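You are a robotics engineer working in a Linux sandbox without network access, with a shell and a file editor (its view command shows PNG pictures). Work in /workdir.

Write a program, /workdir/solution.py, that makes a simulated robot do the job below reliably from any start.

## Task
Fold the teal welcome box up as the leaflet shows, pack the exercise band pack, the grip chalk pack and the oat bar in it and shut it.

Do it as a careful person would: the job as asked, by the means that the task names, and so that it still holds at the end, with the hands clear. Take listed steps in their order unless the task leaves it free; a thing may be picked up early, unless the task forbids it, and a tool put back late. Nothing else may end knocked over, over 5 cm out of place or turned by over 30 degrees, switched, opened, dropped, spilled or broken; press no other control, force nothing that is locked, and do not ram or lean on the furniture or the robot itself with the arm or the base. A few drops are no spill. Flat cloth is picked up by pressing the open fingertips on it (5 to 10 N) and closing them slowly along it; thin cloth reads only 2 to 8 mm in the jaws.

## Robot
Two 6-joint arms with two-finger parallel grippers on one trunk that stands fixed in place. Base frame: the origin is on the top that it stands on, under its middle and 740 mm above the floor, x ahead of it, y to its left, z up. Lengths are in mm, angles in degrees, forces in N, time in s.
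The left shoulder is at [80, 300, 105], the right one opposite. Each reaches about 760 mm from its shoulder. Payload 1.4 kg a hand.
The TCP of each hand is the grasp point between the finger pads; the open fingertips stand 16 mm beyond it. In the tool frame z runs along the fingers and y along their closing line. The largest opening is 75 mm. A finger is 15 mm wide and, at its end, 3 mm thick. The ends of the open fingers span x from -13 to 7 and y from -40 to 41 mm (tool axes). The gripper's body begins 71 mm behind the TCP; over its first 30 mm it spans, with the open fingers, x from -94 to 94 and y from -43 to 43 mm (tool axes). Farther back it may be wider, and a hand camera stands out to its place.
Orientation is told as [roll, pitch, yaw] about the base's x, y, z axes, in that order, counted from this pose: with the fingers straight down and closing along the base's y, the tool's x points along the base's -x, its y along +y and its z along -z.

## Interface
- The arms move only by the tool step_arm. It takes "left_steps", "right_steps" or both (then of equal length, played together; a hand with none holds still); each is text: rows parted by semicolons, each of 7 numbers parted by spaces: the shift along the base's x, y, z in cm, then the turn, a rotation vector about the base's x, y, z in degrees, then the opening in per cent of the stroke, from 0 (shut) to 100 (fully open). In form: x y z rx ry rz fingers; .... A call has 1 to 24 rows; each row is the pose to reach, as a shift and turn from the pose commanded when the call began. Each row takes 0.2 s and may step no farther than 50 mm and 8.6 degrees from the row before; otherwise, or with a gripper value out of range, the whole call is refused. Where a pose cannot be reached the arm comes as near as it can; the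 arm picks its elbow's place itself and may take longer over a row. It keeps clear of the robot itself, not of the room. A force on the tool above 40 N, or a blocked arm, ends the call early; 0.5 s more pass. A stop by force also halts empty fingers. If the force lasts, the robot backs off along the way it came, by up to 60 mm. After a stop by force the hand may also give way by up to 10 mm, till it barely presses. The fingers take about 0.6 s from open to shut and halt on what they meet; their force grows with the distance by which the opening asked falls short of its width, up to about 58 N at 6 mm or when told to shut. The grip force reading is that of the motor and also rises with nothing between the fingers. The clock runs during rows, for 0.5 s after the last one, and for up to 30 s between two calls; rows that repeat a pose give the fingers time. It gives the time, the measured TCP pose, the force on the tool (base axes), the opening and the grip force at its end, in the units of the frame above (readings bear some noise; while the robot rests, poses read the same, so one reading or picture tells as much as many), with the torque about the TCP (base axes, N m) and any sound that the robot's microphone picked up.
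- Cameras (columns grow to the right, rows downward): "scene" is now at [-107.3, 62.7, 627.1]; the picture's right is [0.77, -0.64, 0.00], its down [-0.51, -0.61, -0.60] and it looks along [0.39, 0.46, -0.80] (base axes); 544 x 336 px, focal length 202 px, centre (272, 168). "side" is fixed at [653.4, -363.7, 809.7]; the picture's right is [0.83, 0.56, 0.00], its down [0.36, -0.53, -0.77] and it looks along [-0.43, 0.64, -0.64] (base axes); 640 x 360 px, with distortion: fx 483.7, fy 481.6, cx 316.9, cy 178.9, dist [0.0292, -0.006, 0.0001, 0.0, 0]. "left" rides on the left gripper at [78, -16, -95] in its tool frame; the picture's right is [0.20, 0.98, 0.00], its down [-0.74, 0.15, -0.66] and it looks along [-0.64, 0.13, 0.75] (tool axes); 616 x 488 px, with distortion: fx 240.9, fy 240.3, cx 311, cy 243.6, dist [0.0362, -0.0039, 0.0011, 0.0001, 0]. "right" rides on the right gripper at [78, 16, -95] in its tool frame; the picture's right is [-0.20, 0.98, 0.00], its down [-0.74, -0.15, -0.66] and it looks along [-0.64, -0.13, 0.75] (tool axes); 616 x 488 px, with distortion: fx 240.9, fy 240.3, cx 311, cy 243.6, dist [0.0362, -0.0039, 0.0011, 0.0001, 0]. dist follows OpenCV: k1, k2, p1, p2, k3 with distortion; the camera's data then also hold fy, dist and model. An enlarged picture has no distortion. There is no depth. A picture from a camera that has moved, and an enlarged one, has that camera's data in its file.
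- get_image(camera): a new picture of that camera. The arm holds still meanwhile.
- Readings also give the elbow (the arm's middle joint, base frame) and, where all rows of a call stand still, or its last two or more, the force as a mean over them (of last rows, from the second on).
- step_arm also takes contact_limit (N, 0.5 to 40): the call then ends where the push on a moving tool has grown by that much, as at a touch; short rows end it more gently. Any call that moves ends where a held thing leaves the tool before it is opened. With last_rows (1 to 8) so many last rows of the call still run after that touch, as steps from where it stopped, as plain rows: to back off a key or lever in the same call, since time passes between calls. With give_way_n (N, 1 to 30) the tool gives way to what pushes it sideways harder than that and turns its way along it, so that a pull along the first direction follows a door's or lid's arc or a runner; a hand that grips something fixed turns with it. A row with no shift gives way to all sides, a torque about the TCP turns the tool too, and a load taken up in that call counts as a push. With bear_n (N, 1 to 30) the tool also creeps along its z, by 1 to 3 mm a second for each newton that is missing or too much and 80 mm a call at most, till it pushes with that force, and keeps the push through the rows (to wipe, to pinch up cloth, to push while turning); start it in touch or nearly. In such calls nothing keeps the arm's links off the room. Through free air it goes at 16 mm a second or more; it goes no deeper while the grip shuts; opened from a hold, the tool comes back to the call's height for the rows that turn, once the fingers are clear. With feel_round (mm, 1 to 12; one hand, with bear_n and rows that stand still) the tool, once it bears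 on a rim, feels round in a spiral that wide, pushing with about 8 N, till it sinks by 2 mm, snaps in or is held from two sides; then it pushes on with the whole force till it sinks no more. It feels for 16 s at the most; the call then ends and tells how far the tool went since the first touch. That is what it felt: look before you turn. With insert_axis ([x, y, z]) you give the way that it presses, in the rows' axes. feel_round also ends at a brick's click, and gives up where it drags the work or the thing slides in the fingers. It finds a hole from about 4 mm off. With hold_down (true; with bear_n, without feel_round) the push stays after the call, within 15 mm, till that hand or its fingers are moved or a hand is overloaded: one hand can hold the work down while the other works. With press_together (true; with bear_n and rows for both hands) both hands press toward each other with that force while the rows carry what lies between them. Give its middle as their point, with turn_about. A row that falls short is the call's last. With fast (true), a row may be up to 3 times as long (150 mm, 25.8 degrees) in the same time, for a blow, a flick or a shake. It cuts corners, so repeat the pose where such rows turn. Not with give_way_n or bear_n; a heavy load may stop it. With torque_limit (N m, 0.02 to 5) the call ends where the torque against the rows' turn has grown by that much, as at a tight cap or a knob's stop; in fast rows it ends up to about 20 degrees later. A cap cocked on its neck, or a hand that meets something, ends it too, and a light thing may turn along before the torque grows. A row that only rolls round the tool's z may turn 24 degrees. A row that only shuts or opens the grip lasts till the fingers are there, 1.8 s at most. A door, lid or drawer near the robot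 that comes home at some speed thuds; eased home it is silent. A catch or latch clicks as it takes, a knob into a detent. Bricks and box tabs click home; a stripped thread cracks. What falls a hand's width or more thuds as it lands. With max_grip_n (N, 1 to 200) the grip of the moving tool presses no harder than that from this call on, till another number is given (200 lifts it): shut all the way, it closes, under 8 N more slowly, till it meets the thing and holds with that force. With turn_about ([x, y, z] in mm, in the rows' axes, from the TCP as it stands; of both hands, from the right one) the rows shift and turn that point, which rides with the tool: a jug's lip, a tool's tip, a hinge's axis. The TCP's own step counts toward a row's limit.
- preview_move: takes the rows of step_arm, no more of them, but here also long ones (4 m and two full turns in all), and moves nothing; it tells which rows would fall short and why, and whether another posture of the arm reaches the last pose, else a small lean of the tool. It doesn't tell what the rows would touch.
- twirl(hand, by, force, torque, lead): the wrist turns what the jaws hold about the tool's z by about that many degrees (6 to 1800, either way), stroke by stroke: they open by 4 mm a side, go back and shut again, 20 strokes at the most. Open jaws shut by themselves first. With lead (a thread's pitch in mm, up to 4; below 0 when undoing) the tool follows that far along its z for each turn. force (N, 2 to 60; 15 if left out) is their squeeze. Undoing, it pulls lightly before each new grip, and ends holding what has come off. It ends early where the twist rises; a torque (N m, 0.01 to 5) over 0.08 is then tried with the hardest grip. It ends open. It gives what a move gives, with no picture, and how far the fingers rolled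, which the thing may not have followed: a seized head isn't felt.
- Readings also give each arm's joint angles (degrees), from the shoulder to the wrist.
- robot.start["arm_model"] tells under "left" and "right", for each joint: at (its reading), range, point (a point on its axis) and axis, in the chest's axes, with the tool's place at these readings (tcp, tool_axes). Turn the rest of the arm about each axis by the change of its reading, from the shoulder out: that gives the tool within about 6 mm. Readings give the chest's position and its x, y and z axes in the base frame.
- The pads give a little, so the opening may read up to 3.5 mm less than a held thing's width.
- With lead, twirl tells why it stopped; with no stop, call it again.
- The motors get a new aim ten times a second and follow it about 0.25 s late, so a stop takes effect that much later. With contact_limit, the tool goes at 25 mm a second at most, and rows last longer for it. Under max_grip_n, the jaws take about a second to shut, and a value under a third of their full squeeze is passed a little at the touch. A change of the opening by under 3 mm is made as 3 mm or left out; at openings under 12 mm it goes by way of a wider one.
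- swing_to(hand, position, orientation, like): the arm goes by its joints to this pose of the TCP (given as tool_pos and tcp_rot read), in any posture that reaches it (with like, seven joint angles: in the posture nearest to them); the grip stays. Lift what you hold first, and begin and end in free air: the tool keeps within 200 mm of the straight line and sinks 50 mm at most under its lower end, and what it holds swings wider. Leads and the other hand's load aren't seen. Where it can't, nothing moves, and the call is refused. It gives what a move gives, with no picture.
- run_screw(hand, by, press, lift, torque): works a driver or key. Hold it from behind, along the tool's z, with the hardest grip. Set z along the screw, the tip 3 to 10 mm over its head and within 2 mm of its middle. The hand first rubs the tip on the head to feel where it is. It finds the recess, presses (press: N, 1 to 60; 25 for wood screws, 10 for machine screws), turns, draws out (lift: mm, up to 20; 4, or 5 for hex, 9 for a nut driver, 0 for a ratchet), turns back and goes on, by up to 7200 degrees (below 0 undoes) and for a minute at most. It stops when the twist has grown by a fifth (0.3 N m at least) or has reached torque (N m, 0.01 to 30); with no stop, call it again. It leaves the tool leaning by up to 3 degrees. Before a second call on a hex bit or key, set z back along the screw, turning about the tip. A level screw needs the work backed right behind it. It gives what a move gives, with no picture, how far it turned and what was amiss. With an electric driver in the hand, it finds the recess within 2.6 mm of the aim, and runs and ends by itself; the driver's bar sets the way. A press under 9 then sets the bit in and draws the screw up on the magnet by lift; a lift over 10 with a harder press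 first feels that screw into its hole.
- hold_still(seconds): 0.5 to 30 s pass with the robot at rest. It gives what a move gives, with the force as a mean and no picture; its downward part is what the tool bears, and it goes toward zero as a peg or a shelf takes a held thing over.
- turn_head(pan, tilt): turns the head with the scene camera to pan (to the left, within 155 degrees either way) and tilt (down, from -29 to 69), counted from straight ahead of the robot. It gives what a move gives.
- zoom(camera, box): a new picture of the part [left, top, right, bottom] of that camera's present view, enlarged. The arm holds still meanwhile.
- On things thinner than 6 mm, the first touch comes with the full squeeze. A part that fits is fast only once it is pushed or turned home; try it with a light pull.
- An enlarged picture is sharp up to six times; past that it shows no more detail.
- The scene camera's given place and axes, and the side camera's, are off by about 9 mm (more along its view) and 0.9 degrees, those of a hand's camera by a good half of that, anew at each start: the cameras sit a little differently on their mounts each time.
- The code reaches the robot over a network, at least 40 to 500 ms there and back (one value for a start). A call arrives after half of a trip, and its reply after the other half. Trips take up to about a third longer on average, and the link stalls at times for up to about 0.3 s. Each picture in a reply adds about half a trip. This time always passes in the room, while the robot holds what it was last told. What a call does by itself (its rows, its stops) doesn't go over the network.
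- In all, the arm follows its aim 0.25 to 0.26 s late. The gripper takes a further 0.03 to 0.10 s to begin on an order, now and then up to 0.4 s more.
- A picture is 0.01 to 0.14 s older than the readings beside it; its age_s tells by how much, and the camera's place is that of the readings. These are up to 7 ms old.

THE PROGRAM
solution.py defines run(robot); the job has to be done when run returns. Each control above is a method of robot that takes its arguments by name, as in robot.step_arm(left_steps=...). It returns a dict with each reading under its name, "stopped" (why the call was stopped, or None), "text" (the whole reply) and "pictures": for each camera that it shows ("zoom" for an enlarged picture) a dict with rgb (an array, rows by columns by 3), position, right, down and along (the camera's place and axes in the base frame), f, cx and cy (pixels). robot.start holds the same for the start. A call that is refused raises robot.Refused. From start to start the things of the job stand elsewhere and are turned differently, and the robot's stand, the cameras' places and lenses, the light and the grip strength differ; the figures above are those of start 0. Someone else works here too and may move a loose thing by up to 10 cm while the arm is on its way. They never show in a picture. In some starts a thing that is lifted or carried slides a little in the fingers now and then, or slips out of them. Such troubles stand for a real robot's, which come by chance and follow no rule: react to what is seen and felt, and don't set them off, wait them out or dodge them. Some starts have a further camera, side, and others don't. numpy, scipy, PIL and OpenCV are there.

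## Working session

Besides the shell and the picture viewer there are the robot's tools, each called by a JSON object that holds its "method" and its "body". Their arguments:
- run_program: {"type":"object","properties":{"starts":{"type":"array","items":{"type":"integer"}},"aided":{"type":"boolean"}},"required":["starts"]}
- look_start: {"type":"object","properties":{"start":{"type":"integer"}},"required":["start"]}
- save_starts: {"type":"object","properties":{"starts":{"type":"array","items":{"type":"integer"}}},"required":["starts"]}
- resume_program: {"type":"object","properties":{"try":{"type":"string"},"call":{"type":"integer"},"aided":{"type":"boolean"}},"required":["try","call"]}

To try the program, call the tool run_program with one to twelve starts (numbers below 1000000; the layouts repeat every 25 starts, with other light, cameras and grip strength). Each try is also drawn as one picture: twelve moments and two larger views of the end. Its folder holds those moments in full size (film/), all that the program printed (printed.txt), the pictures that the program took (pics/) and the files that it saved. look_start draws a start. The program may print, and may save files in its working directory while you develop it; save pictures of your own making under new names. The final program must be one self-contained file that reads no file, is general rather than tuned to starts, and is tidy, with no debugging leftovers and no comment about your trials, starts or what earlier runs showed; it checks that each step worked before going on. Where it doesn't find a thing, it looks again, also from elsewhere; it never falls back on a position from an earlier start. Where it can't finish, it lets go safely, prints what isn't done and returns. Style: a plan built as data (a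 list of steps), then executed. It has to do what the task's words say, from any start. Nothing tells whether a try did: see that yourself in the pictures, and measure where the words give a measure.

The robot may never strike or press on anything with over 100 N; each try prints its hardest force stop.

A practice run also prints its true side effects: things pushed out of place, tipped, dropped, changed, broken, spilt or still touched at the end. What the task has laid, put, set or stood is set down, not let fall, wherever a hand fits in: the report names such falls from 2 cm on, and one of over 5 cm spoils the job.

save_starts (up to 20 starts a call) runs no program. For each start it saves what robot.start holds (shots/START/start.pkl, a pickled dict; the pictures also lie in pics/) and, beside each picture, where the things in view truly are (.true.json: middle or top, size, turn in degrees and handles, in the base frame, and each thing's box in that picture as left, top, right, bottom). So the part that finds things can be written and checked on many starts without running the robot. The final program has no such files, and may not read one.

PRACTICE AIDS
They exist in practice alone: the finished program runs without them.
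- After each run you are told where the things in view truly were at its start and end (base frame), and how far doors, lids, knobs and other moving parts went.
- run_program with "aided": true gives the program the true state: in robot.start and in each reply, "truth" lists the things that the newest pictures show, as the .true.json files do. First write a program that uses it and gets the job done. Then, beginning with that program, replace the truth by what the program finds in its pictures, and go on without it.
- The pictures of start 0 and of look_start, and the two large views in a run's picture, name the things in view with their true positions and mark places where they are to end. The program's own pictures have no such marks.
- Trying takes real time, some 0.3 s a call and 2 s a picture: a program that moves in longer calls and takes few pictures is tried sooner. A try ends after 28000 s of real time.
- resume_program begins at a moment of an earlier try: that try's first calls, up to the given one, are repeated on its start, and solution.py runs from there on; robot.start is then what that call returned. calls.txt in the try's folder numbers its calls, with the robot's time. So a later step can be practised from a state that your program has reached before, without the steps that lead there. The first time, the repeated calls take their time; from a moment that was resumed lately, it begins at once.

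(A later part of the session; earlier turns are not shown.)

{"method": "run_program", "body": {"starts": [0], "aided": true}}

```text
start 0: the program ran to its end; ended at 88 s after 55 calls; force stops 0; side effects: none; picture: runs/012_start0/film.png
truly, at the start (base frame, mm): teal welcome box middle [217.0, 220.0, 2.0], turned 87.0 degrees; exercise band pack middle [54.0, 572.0, 17.0], turned 91.0 degrees; teal welcome box inside top [213.0, 220.0, 3.0], turned 87.0 degrees; grip chalk pack middle [143.0, 567.0, 17.0], turned 87.0 degrees; oat bar middle [228.0, 563.0, 16.0], turned 84.0 degrees; teal welcome box right front ear middle [304.0, 323.0, 2.0], turned to -0.0 degrees (shut 90.0, open 0.0); teal welcome box front wall middle [299.0, 215.0, 2.0], turned to 0.0 degrees (shut 90.0, open 0.0); teal welcome box right outer wall middle [223.0, 337.0, 2.0], turned to -0.0 degrees (shut 90.0, open 0.0); teal welcome box right wall top middle [225.0, 369.0, 2.0], turned to 0.0 degrees (shut 90.0, open 0.0); teal welcome box right inner wall middle [227.0, 401.0, 2.0], turned to 0.0 degrees (shut 90.0, open 0.0); teal welcome box left front ear middle [292.0, 106.0, 2.0], turned to -0.0 degrees (shut 90.0, open 0.0); teal welcome box right back ear middle [141.0, 333.0, 2.0], turned to 0.0 degrees (shut 90.0, open 0.0); teal welcome box left outer wall middle [210.0, 102.0, 2.0], turned to -0.0 degrees (shut 90.0, open 0.0); teal welcome box back wall middle [133.0, 225.0, 2.0], turned to -0.0 degrees (shut 90.0, open 0.0); teal welcome box left wall top middle [208.0, 70.0, 2.0], turned to 0.0 degrees (shut 90.0, open 0.0); teal welcome box left inner wall middle [206.0, 38.0, 2.0], turned to 0.0 degrees (shut 90.0, open 0.0)
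truly, at the end (base frame, mm): teal welcome box middle [226.0, 102.0, 2.0], turned 77.0 degrees; exercise band pack middle [54.0, 572.0, 17.0], turned 91.0 degrees; teal welcome box inside top [223.0, 103.0, 3.0], turned 77.0 degrees; grip chalk pack middle [143.0, 567.0, 17.0], turned 87.0 degrees; oat bar middle [228.0, 563.0, 16.0], turned 84.0 degrees; teal welcome box right inner wall middle [268.0, 279.0, 2.0], turned to 0.0 degrees (shut 90.0, open 0.0); teal welcome box right wall top middle [261.0, 248.0, 2.0], turned to 0.0 degrees (shut 90.0, open 0.0); teal welcome box right outer wall middle [253.0, 216.0, 2.0], turned to 0.0 degrees (shut 90.0, open 0.0); teal welcome box right back ear middle [172.0, 226.0, 2.0], turned to 0.0 degrees (shut 90.0, open 0.0); teal welcome box right front ear middle [331.0, 189.0, 2.0], turned to 0.3 degrees (shut 90.0, open 0.0); teal welcome box right lid wing middle [88.0, 235.0, 2.0], turned to 0.3 degrees (shut 90.0, open 0.0); teal welcome box back wall middle [146.0, 121.0, 2.0], turned to 0.0 degrees (shut 90.0, open 0.0); welcome box board middle [148.0, 567.0, 4.0], turned 87.0 degrees; teal welcome box front wall middle [307.0, 83.0, 2.0], turned to 0.2 degrees (shut 90.0, open 0.0); teal welcome box left inner wall middle [185.0, -75.0, 2.0], turned to 0.1 degrees (shut 90.0, open 0.0); teal welcome box lid middle [66.0, 140.0, 2.0], turned to 0.1 degrees (shut 90.0, open 0.0)
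truly, parts that move: teal welcome box right front ear turns from 90 (shut) to 0 (open) degrees: -0 at the start, -0 to 0.3 on the way, 0.3 at the end; teal welcome box front wall turns from 90 (shut) to 0 (open) degrees: 0 at the start, 0 to 0.2 on the way, 0.2 at the end; teal welcome box right outer wall turns from 90 (shut) to 0 (open) degrees: -0 at the start, -0 to 0.3 on the way, 0 at the end; teal welcome box right wall top turns from 90 (shut) to 0 (open) degrees: 0 at the start, 0 to 0 on the way, 0 at the end; teal welcome box right inner wall turns from 90 (shut) to 0 (open) degrees: 0 at the start, 0 to 0 on the way, 0 at the end; teal welcome box left front ear turns from 90 (shut) to 0 (open) degrees: -0 at the start, -0 to 0.2 on the way, 0.2 at the end; teal welcome box right back ear turns from 90 (shut) to 0 (open) degrees: 0 at the start, 0 to 0 on the way, 0 at the end; teal welcome box left outer wall turns from 90 (shut) to 0 (open) degrees: -0 at the start, -0 to 0.2 on the way, 0 at the end
True
above l #6 tip [228.6 171.8  24.1] off [-3.4  2.4 -0.9] dq [ 0.2 -0.1  0.3  0.2  0.3 -1.8] F [ 2.1 -0.8  0.1] gap 74.9
trim l #8 tip [231.5 169.5  24.9] off [-0.4  0.1 -0.1] dq [-0.2  0.1  0.   0.1 -0.2  0.2] F [-0.9  0.2 -2.5] gap 74.9
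z10 l #9 tip [229.8 171.9   9. ] off [-2.2  2.5 -1. ] dq [-0.4  0.3  0.   0.4 -0.1 -0.7] F [-0.7 -0.3  0.5] gap 74.9
z3 l #10 tip [232.3 170.3   3.1] off [0.4 0.9 0.1] dq [-0.4  0.2 -0.1  0.1 -0.2 -0.9] F [-0.6  0.8  3.7] gap 74.9
z-3 l #11 tip [232.7 170.1   3.1] off [0.8 0.7 6.1] dq [-0.4 -0.5 -1.1  1.5 -0.2 -0.9] F [ 1.3  0.2 10.2] gap 74.9
z-9 l #12 tip [233.2 169.9   3.1] off [ 1.3  0.6 12.1] dq [-0.5 -1.2 -1.9  3.  -0.3 -0.9] F [ 1.5 -0.2 17.7] gap 74.9
z-14 l #13 tip [233.2 170.1   3.2] off [ 1.3  0.7 17.2] dq [-0.6 -1.8 -2.6  4.4 -0.4 -1.1] F [ 1.9  0.3 21.5] gap 74.9
drag l #14 tip [205.2  63.4   3.2] off [ 5.2 23.4 17.2] dq [-1.2 -2.6 -2.   7.3  3.9 -1.2] F [ 2.4  9.6 18.4] gap 74.9
box [194.0, 141.0, 2.0] 85.0 t0 
drag l #17 tip [201.4  72.8   4.5] off [ 1.4 32.8 18.5] dq [-0.4 -2.1 -0.5  7.9  3.8  3.4] F [-1.2  3.  14.7] gap 74.6
box [226.0, 106.0, 2.0] 78.0 t0 
up l #19 tip [201.7  38.7  55. ] off [ 1.7 -1.3 -1. ] dq [-0.1 -0.   0.3 -0.7  0.1 -0.2] F [ 0.5  0.7 -1.7] gap 74.9
False
[220.7  95.9 -13.4] box [226.0, 102.0, 2.0] 77.0 t0 
[224.3  98.6 -13.8]
[array([215.2, 214.5,  -4. ]), array([224.3,  98.6, -13.8])]
[-4.8 -2.7 -0.2 -0.5  0.9 -0. ]
[ -2.6  -5.9   2.2  -0.1  -0.1   0.    0.4   0.9  -0.5  -2.2  -0.2   0.5 -11.7   0.2  -0.1  -0.2  -0.5  -0.   -0.2   1.5   0.5   0.4   0.8   0.2  -0.    0.1]
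[ 3.3  3.7  2.1  0.6 -0.   0.1 -0.9  0.8  0.3  3.3 -2.   0.5  9.  -3.7 -3.2 -0.6 -1.2 -0.1 -0.1  0.3  0.2  0.2  0.5  0.1  0.1  0.1]
16
[[0.9 0.9 1.1 1.  1.1 1. ]
 [0.9 0.9 0.9 0.8 1.2 1.7]]
[[0.7 1.  1.  1.1 1.3 1.4]
 [0.6 0.9 0.9 1.1 1.4 1.1]]
89.50728406807966 158
CHECKPOINT cal call 55
```

```bash
cd /workdir; ls; ls runs; cat mk.sh; cat src/a_geom.py src/b_arm.py
```

```text
__pycache__
exp
mk.sh
pics
runs
shots
solution.py
src
start0
tmp
tools
002_start1
004_start10
005_start10
006_start0
007_start7
008_start17
008_start7
009_start0
010_start0
011_start0
012_start0
#!/bin/bash
cat "$@" > /workdir/solution.py && python3 -m py_compile /workdir/solution.py
import cv2
import numpy as np
from scipy.optimize import least_squares
from scipy.spatial.transform import Rotation

HANDS = ("left", "right")
SIGN = {"left": 1, "right": -1}
EX, EY, EZ = np.eye(3)
DOWN = np.diag([-1.0, 1.0, -1.0])


class Trouble(Exception):
    """A step did not work."""


# ------------------------------------------------------------------ geometry

def vec(*a):
    return np.array(a, float)


def unit(v):
    v = np.asarray(v, float)
    return v / np.linalg.norm(v)


def rot(v):
    """Rotation matrix of a rotation vector in degrees."""
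    return cv2.Rodrigues(np.radians(np.asarray(v, float)))[0]


def rotvec(R):
    return np.degrees(Rotation.from_matrix(R).as_rotvec())


def rot_z(a):
    return rot([0, 0, a])


def sind(a):
    return np.sin(np.radians(a))


def cosd(a):
    return np.cos(np.radians(a))


def heading(v):
    return np.degrees(np.arctan2(v[1], v[0]))


def wrap(a):
    return (a + 180) % 360 - 180


def frame(z, y):
    """Tool axes with the fingers along z, closing as nearly along y as can be."""
    z, y = unit(z), np.asarray(y, float)
    y = unit(y - z * (y @ z))
    return np.column_stack([np.cross(y, z), y, z])


def project(cam, P):
    d = np.asarray(P, float) - cam["position"]
    z = np.maximum(d @ cam["along"], 1.0)
    x, y = d @ cam["right"] / z, d @ cam["down"] / z
    if cam.get("dist") is not None:
        k1, k2, p1, p2, _ = cam["dist"]
        r2 = np.minimum(x * x + y * y, 4.0)
        k = 1 + k1 * r2 + k2 * r2 * r2
        x, y = x * k + 2 * p1 * x * y + p2 * (r2 + 2 * x * x), y * k + p1 * (r2 + 2 * y * y) + 2 * p2 * x * y
    return np.stack([cam["cx"] + cam["f"] * x, cam["cy"] + cam.get("fy", cam["f"]) * y], -1)


def cam_axes(cam):
    return np.column_stack([cam["right"], cam["down"], cam["along"]])


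def placed(cam, p, A):
    return dict(cam, position=p, right=A[:, 0], down=A[:, 1], along=A[:, 2])


def shifted(cam, x):
    """The camera moved by x[:3] and turned by x[3:6], in base axes."""
    return placed(cam, cam["position"] + x[:3], rot(x[3:6]) @ cam_axes(cam))


def sample(img, uv):
    uv = uv.astype(np.float32) - 0.5
    return cv2.remap(img, uv[..., 0], uv[..., 1], cv2.INTER_LINEAR, borderValue=(np.nan,) * 3)


# ---------------------------------------------------------------------- arms

JOINTS = [0, 1, 3, 4, 5, 6]
TIP = 16.0
# Spread of an arm's unknown errors: camera mount, joint zeros, foot, joint scales, sag.
ARM_SPREAD = np.r_[[6] * 3, [0.4] * 3, 1, 1, 1, 2, 2, 2, 6, 6, 2.5, 0.5, 0.8, 0.3, 0.6, 1.5, 0.6, 0.6, 0.5, 0.3, 0.12, 0.15]
PLAY = vec(0.16, 0.07, 0.04, 0.05, 0.07, 0.07)
HAND_BALLS = np.array([[0, 0, 0, 14], [0, 0, -35, 22], [0, 0, -86, 43], [0, 0, -130, 36], [0, 0, -170, 34],
                       [76, 0, -90, 22], [-76, 0, -90, 20], [45, 0, -86, 28], [-45, 0, -86, 28]], float)
POST_BALLS = np.array([[0, 0, 20, 50]] + [[-0.2 * z, 0, z, 28] for z in range(70, 500, 40)], float)


def room(a, b):
    """The least distance between two sets of balls."""
    return (np.linalg.norm(a[:, None, :3] - b[None, :, :3], axis=2) - a[:, None, 3] - b[None, :, 3]).min()


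class Arm:
    """One arm: its model, its measured errors and what it was last told."""

    def __init__(self, hand, start):
        m = start["arm_model"][hand]
        chest = np.round(np.array(start["chest position"]) / 5) * 5
        self.hand = hand
        self.at = np.array(m["at"])[JOINTS]
        self.lo, self.hi = (np.array(m["range"])[JOINTS] + [1.5, -1.5]).T
        self.points = np.array(m["point"])[JOINTS] + chest
        self.axes = np.array([unit(m["axis"][j]) for j in JOINTS])
        self.tcp = np.array(m["tcp"]) + chest
        self.tool = frame(m["tool_axes"][2], m["tool_axes"][1])
        cam = start["pictures"][hand]
        self.lens = {k: v for k, v in cam.items() if k != "rgb"}
        self.mount = self.tool.T @ (cam["position"] - self.tcp), self.tool.T @ cam_axes(cam)
        self.err = np.zeros(len(ARM_SPREAD))
        self.q = self.at.copy()          # joints as read
        self.aim = self.at.copy()        # joints as wanted
        self.told = self.at.copy()       # joints as commanded
        self.way = np.zeros(6)           # the way each joint last moved, -1 to 1
        self.lag = np.ones((2, 6))       # friction lag as a share of the usual one, for each way
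        self.grip = 100.0

    def chain(self, q):
        """Tool pose, joint points and joint axes of the faultless arm."""
        R, t, P, A = np.eye(3), np.zeros(3), [], []
        for point, axis, a in zip(self.points, self.axes, np.radians(q - self.at)):
            P.append(R @ point + t)
            A.append(R @ axis)
            R = R @ cv2.Rodrigues(axis * a)[0]
            t = P[-1] - R @ point
        return R @ self.tcp + t, R @ self.tool, np.array(P), np.array(A)

    def load(self, q):
        """Rough gravity torques at the shoulder and the elbow."""
        upper, fore, tool = sind(q[1]), sind(q[1] + q[2] - 13), sind(q[1] + q[2] + q[3])
        elbow = 5.0 * fore + 1.0 * tool
        return vec(elbow + 8.5 * upper, elbow)

    def pose(self, q=None, err=None, way=None):
        """Where the tool truly is at these joint readings."""
        q, e = self.q if q is None else q, self.err if err is None else err
        true = q + e[6:12] + e[18:24] * (q - self.at) / 90
        true[1:3] += e[24:26] * (self.load(q) - [7, 5])
        if way is not None:
            true -= PLAY * way
        p, R = self.chain(true)[:2]
        B = rot(e[15:18])
        return B @ (p - self.points[0]) + self.points[0] + e[12:15], B @ R

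    def camera(self, q=None, err=None, way=None):
        e = self.err if err is None else err
        p, R = self.pose(q, e, way)
        return p + R @ (self.mount[0] + e[:3]), R @ rot(e[3:6]) @ self.mount[1]

    def solve(self, p, R, q=None, turn_weight=150.0):
        """Joint readings that bring the tool to a pose, and by how much they miss it."""
        q = np.array(self.aim if q is None else q)
        w = np.r_[1, 1, 1, [turn_weight] * 3]
        for _ in range(40):
            at, A = self.pose(q)
            miss = np.r_[p - at, cv2.Rodrigues(R @ A.T)[0].ravel()] * w
            if np.abs(miss).max() < 0.05:
                break
            t, _, points, axes = self.chain(q)
            jac = np.vstack([np.cross(axes, t - points).T, axes.T]) * w[:, None]
            slope = jac.T @ miss
            jac[:, ((q <= self.lo) & (slope < 0)) | ((q >= self.hi) & (slope > 0))] = 0
            step = np.degrees(np.linalg.solve(jac.T @ jac + 10 * np.eye(6), jac.T @ miss))
            if np.abs(step).max() < 0.003:
                break
            q = np.clip(q + step * min(1, 20 / np.abs(step).max()), self.lo, self.hi)
        return q, np.linalg.norm(miss)

    def reach(self, p, R):
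        """Like solve, but from a natural posture instead of the present one."""
        yaw = heading(np.asarray(p) - self.points[0])
        q = vec(yaw * self.axes[0][2], 10, 100, 60, 90, 0)
        roll = wrap(heading(rot_z(-yaw) @ R[:, 1]) - 90) * self.axes[5][2]
        q[5] = np.clip(roll, -110, 110)
        return self.solve(np.asarray(p, float), R, q)

    def spheres(self, q):
        """Balls (x, y, z, radius) that roughly fill the hand, and those that fill the arm up to the forearm."""
        p, R, P, A = self.chain(q)
        hand = [[*(p + R @ ball[:3]), ball[3]] for ball in HAND_BALLS]
        hand += [[*P[3], 38], [*(P[4] + A[4] * 20 * np.sign(A[4] @ (P[4] - P[5]))), 38]]
        limbs = [[*(P[0] * [1, 1, 0] + [0, 0, 45]), 42]]
        limbs += [[*(P[1] + (P[2] - P[1]) * t), 37] for t in np.linspace(0, 1, 7)]
        limbs += [[*(P[2] + (P[3] - P[2]) * t), 35] for t in (0.2, 0.4, 0.6, 0.8)]
        return np.array(hand), np.array(limbs)

    def friction(self, q):
        """The usual lag of each joint behind its command."""
        shoulder, elbow = np.abs(self.load(q))
        return vec(0.5, 0.45 + 0.1 * shoulder, 0.6 + 0.1 * elbow, 0.92, 0.95, 0.97)

    def command(self, q, way):
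        return q + way * self.friction(q) * np.where(way > 0, self.lag[1], self.lag[0])

    def learn(self, moved):
        """Refine the friction lag from where a free move came to rest."""
        lag = (self.told - self.q) * self.way / self.friction(self.q)
        for j in np.nonzero((np.abs(moved) > 1.5) & (np.abs(self.way) > 0.99) & (np.abs(lag - 1) < 0.9))[0]:
            k = int(self.way[j] > 0)
            gap = lag[j] - self.lag[k, j]
            self.lag[k, j] += 0.3 * gap
            self.lag[1 - k, j] += 0.1 * gap

    def line(self, poses, step=25.0, turn=6.0):
        """Rows (joints, opening) along straight lines through poses (p, R[, opening])."""
        q, grip, rows = self.aim, self.grip, []
        p, R = self.pose(q)
        for goal in poses:
            grip = goal[2] if len(goal) > 2 else grip
            dp, dr = goal[0] - p, rotvec(goal[1] @ R.T)
            n = int(max(np.linalg.norm(dp) / step, np.linalg.norm(dr) / turn) * 0.999) + 1
            for k in range(1, n + 1):
                q, miss = self.solve(p + dp * k / n, rot(dr * k / n) @ R, q, 40.0)
                if miss > 12:
                    raise Trouble(f"the {self.hand} arm does not reach {np.round(goal[0])}")
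                rows.append((q, grip))
            p, R = goal[:2]
        return rows

    def arc(self, goal, grip=None, start=None):
        """Rows that turn all joints evenly to the goal's joints."""
        start = self.aim if start is None else start
        ends = [self.chain(start + (goal - start) * k / 6)[:2] for k in range(7)]
        n = max(max(np.linalg.norm(b[0] - a[0]) / 36, np.linalg.norm(rotvec(b[1] @ a[1].T)) / 6.5)
                for a, b in zip(ends, ends[1:]))
        n = int(6 * n) + 1
        return [(start + (goal - start) * k / n, self.grip if grip is None else grip) for k in range(1, n + 1)]


class Body:
    """The robot: plays joint rows on both arms and keeps the newest readings."""

    def __init__(self, robot):
        self.robot = robot
        self.arms = {h: Arm(h, robot.start) for h in HANDS}
        self.reply = robot.start
        self.heard = ""

    def note(self, reply):
        self.reply = reply
        self.heard += reply["text"].lower()
        for h, arm in self.arms.items():
            arm.q = np.array(reply[h + "_joint angles"])[JOINTS]
        return reply

    def gap(self, hand):
        return self.reply[hand + "_finger_gap"]

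    def clearance(self, hand, q, other=None):
        """Room between an arm at joints q and the rest of the robot."""
        mate = self.arms["right" if hand == "left" else "left"]
        own, limbs = self.arms[hand].spheres(q)
        rest = np.vstack([*mate.spheres(mate.aim if other is None else other), POST_BALLS])
        return min(room(own, limbs[:7]), room(np.vstack([own, limbs]), rest))

    def play(self, free=False, **rows):
        """Play rows, each joint led by its friction lag. With free, nothing is being touched."""
        options = {k: rows.pop(k) for k in list(rows) if k not in HANDS}
        n = max(len(r) for r in rows.values())
        last = {h: (self.arms[h].aim, self.arms[h].told, self.arms[h].way, self.arms[h].grip) for h in rows}
        began = {h: self.arms[h].aim for h in rows}
        plan = []
        for k in range(n):
            goal, parts = {}, 1
            for h, r in rows.items():
                arm, (q0, told0, way, _) = self.arms[h], last[h]
                q, grip = r[min(k, len(r) - 1)]
                way = np.clip(way + (q - q0) / 0.12, -1, 1)
                goal[h] = (q, arm.command(q, way), way, grip)
                (p0, R0), (p1, R1) = arm.chain(told0)[:2], arm.chain(goal[h][1])[:2]
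                parts = max(parts, int(max(np.linalg.norm(p1 - p0) / 47, np.linalg.norm(rotvec(R1 @ R0.T)) / 8.3)) + 1)
            for i in range(1, parts + 1):
                plan.append({h: (*(a + (b - a) * i / parts for a, b in zip(last[h][:2], goal[h][:2])), *goal[h][2:])
                             for h in rows})
            last = goal
        for k in range(0, len(plan), 24):
            part, text = plan[k:k + 24], {}
            for h in rows:
                arm = self.arms[h]
                p0, R0 = arm.chain(arm.told)[:2]
                poses = [(*arm.chain(row[h][1])[:2], row[h][3]) for row in part]
                text[h + "_steps"] = "; ".join(
                    " ".join(f"{v:.3f}" for v in (*(p - p0) / 10, *rotvec(R @ R0.T), np.clip(g, 0, 100))) for p, R, g in poses)
            reply = self.note(self.robot.step_arm(**text, **options))
            stopped = reply["stopped"] or ("out of reach" if "out of reach" in reply["text"] else None)
            for h in rows:
                arm = self.arms[h]
                arm.aim, arm.told, arm.way, arm.grip = part[-1][h]
                if stopped:
                    arm.aim, arm.told, arm.way = arm.q.copy(), arm.q.copy(), np.zeros(6)
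            if stopped:
                return stopped
        if free:
            for h in rows:
                self.arms[h].learn(self.arms[h].aim - began[h])
        return None

    def trim(self, *hands, within=1.2):
        """Nudge free hands that came to rest off their aim."""
        for _ in range(3):
            rows = {}
            for h in hands:
                arm = self.arms[h]
                off = arm.aim - arm.q
                tips = [p + R[:, 2] * TIP for p, R in (arm.pose(arm.aim), arm.pose())]
                if np.linalg.norm(tips[0] - tips[1]) > within or np.abs(off).max() > 1.0:
                    for j in np.nonzero((off * arm.way > 0.08) & (np.abs(arm.way) > 0.99))[0]:
                        k = int(arm.way[j] > 0)
                        arm.lag[k, j] = min(2.0, arm.lag[k, j] + abs(off[j]) / arm.friction(arm.q)[j])
                    arm.way = np.where(np.abs(off) > 0.08, np.sign(off), 0.5 * arm.way)
                    rows[h] = [(arm.aim, arm.grip)]
            if not rows:
                return
            self.play(**rows)
```

```bash
cd /workdir; cat src/c_vis.py src/d_cal.py src/dev.py exp/e4.py; cat tools/mont.py
```

```text
# ----------------------------------------------------------------- the blank
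# Box axes: origin under the middle of the floor, x toward the front wall, z up.

EAR = [(57.5, 85), (57.5, 130.5), (61, 134.2), (94, 134.2), (108.5, 109.5), (109.5, 85)]
WING = [(-114.5, 77.2), (-117, 87), (-123, 96), (-132, 105), (-143, 114), (-160, 125), (-193, 125), (-210, 77.2)]
NOTCH = [(101, 0), (102.5, 5.5), (106, 9.3), (111.5, 11)]
TUCK_END = [(-216, 72), (-250, 72), (-259, 69.6), (-265.6, 63), (-268, 54), (-268, 0)]
HALF_OUTLINE = [
    NOTCH + [(111.5, 85)] + EAR[:0:-1],
    [(55.5, 136), (55.5, 146.3), (51.5, 146.3), (48.5, 208), (39, 208)], [(18, 208), (-18, 208)],
    [(-39, 208), (-48.5, 208), (-51.5, 146.3), (-55.5, 146.3), (-55.5, 136)],
    [(-x, y) for x, y in EAR[1:]], WING[1:] + [(-216, 77.2)] + TUCK_END,
    [(17, 79), (17, 83.6), (39.5, 83.6), (39.5, 79), (17, 79)],
    [(-17, 79), (-39.5, 79), (-39.5, 83.6), (-17, 83.6), (-17, 79)]]


def flat_outline():
    """Points along the cut edges of the flat blank, with their outward normals."""
    points, normals = [], []
    for line in HALF_OUTLINE:
        for a, b in zip(np.array(line, float), np.array(line[1:], float)):
            n, t = max(1, round(np.linalg.norm(b - a) / 5)), unit(b - a)
            for k in range(n):
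                for s in (1, -1):
                    points.append([*((a + (b - a) * (k + 0.5) / n) * [1, s]), 3])
                    normals.append([t[1], -t[0] * s, 0])
    return np.array(points), np.array(normals)


FLAT_POINTS, FLAT_NORMALS = flat_outline()


def teal_maps(rgb):
    """How teal each pixel is, whether it counts as card, and its brightness."""
    r, g, b = cv2.split(cv2.GaussianBlur(rgb.astype(np.float32), (0, 0), 0.7))
    total, teal = r + g + b + 12, (g + b) / 2 - r
    card = (2 * teal / total > 0.27) & ((b - g) / total < 0.2) & ((g - b) / total < 0.13)
    return teal, card.astype(np.float32), total / 3


def find_edges(maps, cam, P, N, span):
    """For outline points P, the nearest place across the outline where the card ends."""
    teal, card, light = maps
    uv = project(cam, P)
    t = project(cam, P + np.cross(EZ, N) * 0.5) - uv
    n = np.column_stack([t[:, 1], -t[:, 0]])
    n /= np.linalg.norm(n, axis=1)[:, None] + 1e-9
    n *= np.sign(((project(cam, P + N * 0.5) - uv) * n).sum(1))[:, None]
    d = P - cam["position"]
    ok = (d @ cam["along"] > 0.45 * np.linalg.norm(d, axis=1)) & (uv > 2).all(1) & (uv < vec(*teal.shape[::-1]) - 2).all(1)
    s = np.arange(-span - 3, span + 3.1, 0.5)
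    grid = np.where(ok[:, None, None], uv[:, None] + n[:, None] * s[None, :, None], 0)
    T, C, L = sample(teal, grid), sample(card, grid) > 0.5, sample(light, grid)
    hit = np.zeros(C.shape, bool)
    hit[:, 6:-7] = C[:, 6:-7] & ~C[:, 7:-6] & C[:, 2:-11] & ~C[:, 10:-3]
    nearest = np.where(hit, np.abs(s), 1e3).argmin(1)
    ok &= hit.any(1)
    off = np.zeros(len(P))
    for i in np.nonzero(ok)[0]:
        j = nearest[i]
        a = T[i, j - 6:j + 8]
        half = (a[:4].mean() + a[-4:].min()) / 2
        k = np.argmax(a < half)
        hidden = a[-4:].min() > -3 and L[i, j + 6] < 0.8 * L[i, j - 5]
        if np.isnan(a).any() or hidden or k == 0:
            ok[i] = False
        else:
            off[i] = s[j - 7 + k] + 0.5 * (a[k - 1] - half) / (a[k - 1] - a[k])
    return ok, uv + n * off[:, None], n


def fit_outline(cam, place, spread, spans):
    """Fit a picture to the flat blank. place(x) gives the camera in box axes for parameters x.

    Returns x, its information matrix, and the count of outline points that agree."""
    maps, x, spread = teal_maps(cam["rgb"]), np.zeros(len(spread)), np.asarray(spread, float)
    for span in spans:
        ok, found, n = find_edges(maps, place(x), FLAT_POINTS, FLAT_NORMALS, span)

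        def miss(x):
            return ((project(place(x), FLAT_POINTS[ok]) - found[ok]) * n[ok]).sum(1)

        scale = max(0.5, span / 5)
        for _ in range(4):
            r = miss(x)
            jac = np.column_stack([(miss(x + d) - r) / 0.01 for d in np.eye(len(x)) * 0.01])
            w = 1 / (1 + (r / scale) ** 2) / scale ** 2 / (4 if span > 6 else 1)
            info = jac.T @ (jac * w[:, None])
            x = x - np.linalg.solve(info + np.diag(spread ** -2), jac.T @ (w * r) + x / spread ** 2)
    return x, info, int((np.abs(miss(x)) < 1).sum())


def in_box(cam, box):
    """The camera in the axes of a box that stands at (x, y, yaw)."""
    R = rot_z(-box[2])
    return placed(cam, R @ (cam["position"] - [box[0], box[1], 0]), R @ cam_axes(cam))


def search_blank(cam):
    """Rough (x, y, yaw) of the flat blank: the turn and shift that best cover the teal on the table."""
    cell, x0, y0, n = 4.0, -200.0, -400.0, (190, 290)
    X, Y = np.meshgrid(x0 + cell * np.arange(n[0]), y0 + cell * np.arange(n[1]), indexing="ij")
    uv = project(cam, np.dstack([X, Y, X * 0 + 3]))
    teal, card, light = (np.nan_to_num(sample(m, uv)) for m in teal_maps(cam["rgb"]))
    evidence = (card - (teal < -0.12 * light)).astype(np.float32)
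    half = np.array([p for line in HALF_OUTLINE[:6] for p in line], float)
    shape = np.vstack([half, half[::-1] * [1, -1]])
    best, r = (0, None), 76
    padded = np.pad(evidence, r)
    for yaw in range(-180, 180, 3):
        model = np.zeros((2 * r + 1, 2 * r + 1), np.float32)
        cv2.fillPoly(model, [np.round((shape @ rot_z(yaw)[:2, :2].T)[:, ::-1] / cell + r).astype(np.int32)], 1)
        score = cv2.matchTemplate(padded, 2 * model - cv2.dilate(model, np.ones((9, 9))), cv2.TM_CCORR) / model.sum()
        i, j = np.unravel_index(score.argmax(), score.shape)
        if score[i, j] > best[0]:
            best = (score[i, j], vec(x0 + cell * i, y0 + cell * j, yaw))
    return best[1] if best[0] > 0.45 else None


def find_tip(cam, p, R, side):
    """The pixel of the apex of one open finger, seen against something lighter."""
    red = cv2.GaussianBlur(cam["rgb"][..., 0].astype(np.float32), (0, 0), 0.6)
    origin = project(cam, p + R @ [0, 39 * side, TIP])
    d = unit(origin - project(cam, p + R @ [0, 40 * side, -4])) * cam["f"] / 135
    across = vec(-d[1], d[0])
    A, B = np.meshgrid(np.arange(-26, 22, 0.1), np.arange(-22, 22, 0.1), indexing="ij")
    patch = np.nan_to_num(sample(red, origin + A[..., None] * d + B[..., None] * across))
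    back, finger = np.median(patch[200:]), np.percentile(patch[:60], 8)
    dark = cv2.morphologyEx((patch < (finger + back) / 2).astype(np.uint8), cv2.MORPH_OPEN, np.ones((9, 9)))
    labels = cv2.connectedComponents(dark)[1]
    root = labels[:5][labels[:5] > 0]
    if not len(root) or back < 1.4 * finger:
        return None
    blob = labels == np.bincount(root).argmax()
    i = np.nonzero(blob.any(1))[0].max()
    if not 70 < i < 440 or blob[i - 20].sum() > 100:
        return None
    return origin + A[i, 0] * d + (B[0, 0] + 0.1 * np.nonzero(blob[i - 20:i - 5])[1].mean()) * across


# --------------------------------------------------------------- calibration

APEX = vec(4.5, 39, 16.8)
HEAD_SPREAD = vec(7, 7, 11, 0.6, 0.6, 0.6)
SPANS = (45, 35, 25, 16, 10, 6, 4, 3, 3)


class Eyes(Body):
    """The cameras, and the errors of cameras and arms as measured on the flat blank."""

    def __init__(self, robot):
        super().__init__(robot)
        self.head_err = np.zeros(6)
        self.head = {k: v for k, v in robot.start["pictures"]["scene"].items() if k != "rgb"}
        self.head_size = vec(*robot.start["pictures"]["scene"]["rgb"].shape[1::-1])
        self.places = []      # (x, y, yaw) of the blank, each time it lay somewhere new
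        self.views = []
        self.tips = []
        self.box = None

    def head_camera(self, given, err=None):
        e, A = self.head_err if err is None else err, cam_axes(given)
        return given["position"] + A @ e[:3], A @ rot(e[3:])

    def face(self, point):
        """Turn the head toward a point and return its whole picture."""
        d = point - vec(-120, 0, 620)
        self.note(self.robot.turn_head(pan=float(heading(d)), tilt=float(min(68, heading([np.hypot(*d[:2]), -d[2]])))))
        given = self.robot.get_image(camera="scene")["pictures"]["scene"]
        self.head = {k: v for k, v in given.items() if k != "rgb"}
        return placed(given, *self.head_camera(given))

    def close_up(self, point, half):
        """An enlarged head picture that reaches about half to each side of a point."""
        cam = placed(self.head, *self.head_camera(self.head))
        size = self.head_size * min(0.5, half * cam["f"] / ((point - cam["position"]) @ cam["along"]) / self.head_size[0])
        middle = np.clip(project(cam, point), size, self.head_size - size)
        given = self.robot.zoom(camera="scene", box=[int(v) for v in (*(middle - size), *(middle + size))])["pictures"]["zoom"]
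        return dict(placed(given, *self.head_camera(given)), given={k: v for k, v in given.items() if k != "rgb"})

    def hand_view(self, hand, box=None):
        arm = self.arms[hand]
        if box is None:
            given = self.robot.get_image(camera=hand)["pictures"][hand]
        else:
            given = self.robot.zoom(camera=hand, box=box)["pictures"]["zoom"]
        return placed(given, *arm.camera(way=arm.way))

    def see_tips(self, hand):
        """Measure where the open fingertips stand in the hand's own camera."""
        arm, lens = self.arms[hand], self.arms[hand].lens
        cam = placed(self.hand_view(hand, [int(lens["cx"] + d) if i % 2 == 0 else int(lens["cy"] + d)
                                           for i, d in enumerate((-125, -110, 125, 88))]), *arm.mount)
        found = [find_tip(cam, np.zeros(3), np.eye(3), side) for side in (1, -1)]
        if found[0] is None or found[1] is None or abs(np.linalg.norm(found[0] - found[1]) / cam["f"] - 0.575) > 0.08:
            return False
        del cam["rgb"]
        self.tips.append((hand, cam, np.array(found)))
        return True

    def add_view(self, source, cam, spread=(10, 10, 10, 3, 3, 3)):
        """Measure a camera's place against the flat blank and keep it for adjust."""
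        start = in_box(cam, self.box)
        x, info, agree = fit_outline(cam, lambda x: shifted(start, x), spread, SPANS)
        if agree < 70:
            return False
        found = shifted(start, x)
        floor = np.diag(vec(0.5, 0.5, 0.5, 0.12, 0.12, 0.12) ** 2) * (0.05 if source == "scene" else 1)
        weight = np.linalg.cholesky(np.linalg.inv(np.linalg.inv(info + 1e-3 * np.eye(6)) + floor)).T
        state = cam["given"] if source == "scene" else (self.arms[source].q, self.arms[source].way)
        self.views.append((source, state, len(self.places) - 1, found["position"], cam_axes(found), weight))
        return True

    def adjust(self):
        """Find the errors of head and arms, and the blank's places, that best explain all views."""
        n = len(ARM_SPREAD)
        spread = np.r_[HEAD_SPREAD, ARM_SPREAD, ARM_SPREAD]
        known = {}

        def split(x):
            e = x[:len(spread)] * spread
            return {"scene": e[:6], "left": e[6:6 + n], "right": e[6 + n:]}, x[len(spread):].reshape(-1, 3)

        def miss(x):
            errs, places = split(x)
            out = [x[:len(spread)]]
            for i, (source, state, k, p, A, weight) in enumerate(self.views):
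                key = (i, errs[source].tobytes(), places[k].tobytes())
                if key not in known:
                    at, axes = (self.head_camera(state, errs[source]) if source == "scene"
                                else self.arms[source].camera(state[0], errs[source], state[1]))
                    R = rot_z(-places[k][2])
                    turn = np.degrees(cv2.Rodrigues(R @ axes @ A.T)[0].ravel())
                    known[key] = weight @ np.r_[R @ (at - [*places[k][:2], 0]) - p, turn]
                out.append(known[key])
            for hand, cam, found in self.tips:
                e, (p, A) = errs[hand], self.arms[hand].mount
                seen = project(placed(cam, p + e[:3], rot(e[3:6]) @ A), [APEX, APEX * [1, -1, 1]])
                out.append(((seen - found) * 135 / cam["f"] / 0.3).ravel())
            return np.concatenate(out)

        x = np.r_[np.r_[self.head_err, self.arms["left"].err, self.arms["right"].err] / spread, np.ravel(self.places)]
        x = least_squares(miss, x, max_nfev=4).x
        fit = least_squares(miss, x, loss="soft_l1", f_scale=3, max_nfev=8)
        errs, places = split(fit.x)
        self.head_err, self.places, self.box = errs["scene"], list(places), places[-1].copy()
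        for h in HANDS:
            self.arms[h].err = errs[h]
        return fit

    def to_base(self, *P):
        """A point given in box axes."""
        return rot_z(self.box[2]) @ vec(*P).ravel() + [self.box[0], self.box[1], 0]

    def find_blank(self, near):
        """Find the flat blank with the head camera and take it as lying in a new place."""
        for point in (near, vec(200, 150, 0), vec(200, -50, 0), vec(150, 350, 0)):
            box = search_blank(self.face(point))
            if box is None:
                continue
            self.box = box
            self.places.append(box)
            if self.add_view("scene", self.close_up(self.to_base(-50, 0, 0), 330)):
                self.adjust()
                return
            self.places.pop()
        raise Trouble("the flat box is not to be seen")

    def survey(self, hand, count):
        """Look at the flat blank from a number of well spread postures of one arm."""
        arm, rng = self.arms[hand], np.random.default_rng(SIGN[hand] + 2)
        outline = FLAT_POINTS @ rot_z(self.box[2]).T + [*self.box[:2], 0]
        good = []
        for _ in range(400):
            p = self.to_base(*rng.uniform([-90, -110, 55], [90, 110, 150]))
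            lean = [rng.uniform(-35, 35), rng.uniform(-55, 20), 0]
            R = rot_z(heading(p - arm.points[0])) @ rot(lean) @ rot_z(rng.uniform(-95, 95)) @ DOWN
            cam = placed(arm.lens, p + R @ arm.mount[0], R @ arm.mount[1])
            u, v = project(cam, outline).T
            if ((u > 0) & (u < 2 * cam["cx"]) & (v > 0) & (v < cam["cy"] + 15)).sum() < 110 or cam["position"][2] < 110:
                continue
            q, miss = arm.reach(p, R)
            if miss < 0.5 and np.minimum(q - arm.lo, arm.hi - q).min() > 3 and self.clearance(hand, q) > 45:
                good.append(q)
            if len(good) >= 60:
                break
        chosen = [good[0]]
        while len(chosen) < count:
            chosen.append(max(good, key=lambda q: min(np.linalg.norm((q - c) * [1.5, 1.5, 1, 1.5, 1.5, 0.7]) for c in chosen)))
        while chosen:
            q = chosen.pop(int(np.argmin([np.abs(c - arm.aim).max() for c in chosen])))
            self.swing(hand, q, 60)
            self.add_view(hand, self.hand_view(hand))
            if len(chosen) == count - 2:
                self.adjust()
        self.adjust()

    def swing(self, hand, q, floor, grip=None):
        """Go to joints q by the joints, arching the way so that the fingers stay above floor."""
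        arm = self.arms[hand]
        rows = arm.arc(q, grip)
        tight = min(15, self.clearance(hand, q) - 1, self.clearance(hand, arm.aim) - 1)
        if min(self.clearance(hand, joints) for joints, _ in rows) < tight:
            via = (q + arm.aim) / 2
            via[1:5] = 25, 72, 80, 90
            rows = arm.arc(via, grip) + arm.arc(q, grip, via)
        floor = min(floor, arm.pose(q)[0][2], arm.pose(arm.aim)[0][2])
        for k, (joints, opening) in enumerate(rows[:-1]):
            p, R = arm.pose(joints)
            if p[2] < floor:
                rows[k] = (arm.solve(vec(p[0], p[1], floor), R, joints, 40.0)[0], opening)
        return self.play(free=True, **{hand: rows})


import pickle, os
np.set_printoptions(suppress=True, precision=1, linewidth=200)
class Spy:
    def __init__(s,robot): s._r=robot; s.start=robot.start; s.Refused=robot.Refused; s.n=0; s.T={}; s.fresh=set(); s._up(robot.start)
    def _up(s,r):
        if r.get('truth'): s.fresh=set()
        for t in r.get('truth',[]):
            k=t['name'].replace('teal welcome box','').strip() or 'box'; s.T[k]=t; s.fresh.add(k)
        if r.get('stopped'): print('STOP call',s.n,r['stopped'])
        for l in r.get('text','').split('\n'):
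            if ':' not in l or not any(l.startswith(x) for x in ('clock','left_','right_','chest','head','left joints','right joints')):
                if l and l!='taken' and 'times;' not in l and 'enlarged' not in l: print('  TEXT',s.n,l[:200])
        return r
    def __getattr__(s,name):
        def f(**kw):
            s.n+=1; return s._up(getattr(s._r,name)(**kw))
        return f
    def angles(s):
        b=s.T.get('box')
        if not b: return ''
        return 'box %s %s t%s '%(b['centre'],b['yaw'],b.get('tilt'))+' '.join('%s=%.0f'%(''.join(w[0] for w in n.split())+('' if n in s.fresh else '?'),t['now']) for n,t in sorted(s.T.items()) if 'now' in t and abs(t['now'])>0.5)
def show(b,tag,hands=HANDS):
    for h in hands:
        a=b.arms[h]; p,R=a.pose(); p1,R1=a.pose(a.aim); t=p+R[:,2]*TIP
        print(tag,h[0],'#%d'%b.robot.n,'tip',t,'off',t-p1-R1[:,2]*TIP,'dq',a.q-a.aim,'F',np.array(b.reply[h+'_ft_force']),'gap',b.gap(h))
def save(b,name):
    r=b.robot; b.robot=None; rep=b.reply; b.reply={k:v for k,v in rep.items() if k!='pictures'}
    pickle.dump((b.__dict__|{'arms':{h:a.__dict__ for h,a in b.arms.items()}},r.n,r.T),open(name+'.pkl','wb')); b.robot=r; print('CHECKPOINT',name,'call',r.n)
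def restore(cls,robot,path):
    d,n,T=pickle.load(open(path,'rb')); b=cls.__new__(cls); b.__dict__.update(d); arms={}
    for h,x in d['arms'].items(): arms[h]=Arm.__new__(Arm); arms[h].__dict__.update(x)
    b.arms=arms; b.robot=Spy(robot); b.robot.n=n; b.robot.T=T|b.robot.T; return b


def tp(tip,R): return np.asarray(tip,float)-R[:,2]*TIP,R
def preview(b,h,poses):
    a=b.arms[h]; p0,R0=a.chain(a.told)[:2]
    t='; '.join(' '.join('%.3f'%v for v in (*(p-p0)/10,*rotvec(R@R0.T),a.grip)) for p,R in poses)
    b.robot.n+=1; return b.robot._r.preview_move(**{h+'_steps':t})['text']
def run(robot):
    b=Eyes(Spy(robot)); L=b.arms['left']; Rr=b.arms['right']
    b.play(free=True,left=L.line([(vec(240,420,120),rot_z(30)@DOWN)]),right=Rr.line([(vec(250,-330,100),rot_z(60)@DOWN)]))
    b.find_blank(vec(170,200,0))
    print(b.see_tips('right'))
    c=b.to_base(20,-40,0); R=rot_z(heading(c-L.points[0])+80)@DOWN
    b.swing('left',L.reach(*tp(c+[0,0,25],R))[0],40); show(b,'above',['left']); b.trim('left'); show(b,'trim',['left'])
    for z in (10,3,-3,-9,-14):
        b.play(left=L.line([tp(c+[0,0,z],R)])); show(b,'z%d'%z,['left'])
    g=vec(200,40,-14)
    b.play(left=L.line([tp(g,R)],step=15)); show(b,'drag',['left']); b.close_up(g,330); print(b.robot.angles())
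    b.play(left=L.line([tp(g,rot_z(-90)@R),tp(g,rot_z(-177)@R)],step=15)); show(b,'drag',['left']); b.close_up(g,330); print(b.robot.angles())
    b.play(left=L.line([tp(g+[0,0,70],rot_z(-177)@R)],step=15)); show(b,'up',['left'])
    b.swing('left',L.reach(vec(250,330,100),rot_z(-60)@DOWN)[0],60); print(b.see_tips('left'))
    b.find_blank(vec(230,0,0)); print(b.box, b.robot.angles())
    b.survey('left',7); b.swing('left',L.reach(vec(250,330,100),rot_z(-60)@DOWN)[0],60)
    b.survey('right',7); b.swing('right',Rr.reach(vec(250,-330,100),rot_z(60)@DOWN)[0],60)
    print(b.box,b.places,b.head_err,L.err,Rr.err,len(b.views),L.lag,Rr.lag,sep='\n'); f=b.adjust(); print(f.cost,len(f.fun))
    save(b,'cal')
import sys,glob
from PIL import Image, ImageDraw
# mont.py run pattern cols width [first last]
run=sys.argv[1]; pat=sys.argv[2] if len(sys.argv)>2 else '*'; cols=int(sys.argv[3]) if len(sys.argv)>3 else 3; W=int(sys.argv[4]) if len(sys.argv)>4 else 544
if run=='last': run=sorted(glob.glob('runs/*'))[-1]
elif not run.startswith('runs'): run=sorted(glob.glob('runs/'+run+'*'))[-1]
fs=[]
for p in pat.split(','): fs+=glob.glob(f'{run}/{p}') if '.' in p else glob.glob(f'{run}/pics/*{p}*.png')
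fs=sorted(f for f in set(fs) if '/000_' not in f)
if len(sys.argv)>5: fs=eval('fs['+sys.argv[5]+']')
ims=[Image.open(f).convert('RGB') for f in fs]; ims=[i.resize((W,int(i.height*W/i.width)),Image.LANCZOS) for i in ims]
rows=[ims[i:i+cols] for i in range(0,len(ims),cols)]
im=Image.new('RGB',(W*min(cols,len(ims)),sum(max(i.height for i in r) for r in rows))); y=0;k=0
for r in rows:
    for j,i in enumerate(r):
        ImageDraw.Draw(i).text((3,3),fs[k].split('/')[-1][:-4],fill=(255,255,0)); k+=1
        im.paste(i,(j*W,y))
    y+=max(i.height for i in r)
im.save('tmp/m.png'); print(run,len(fs),im.size)
```

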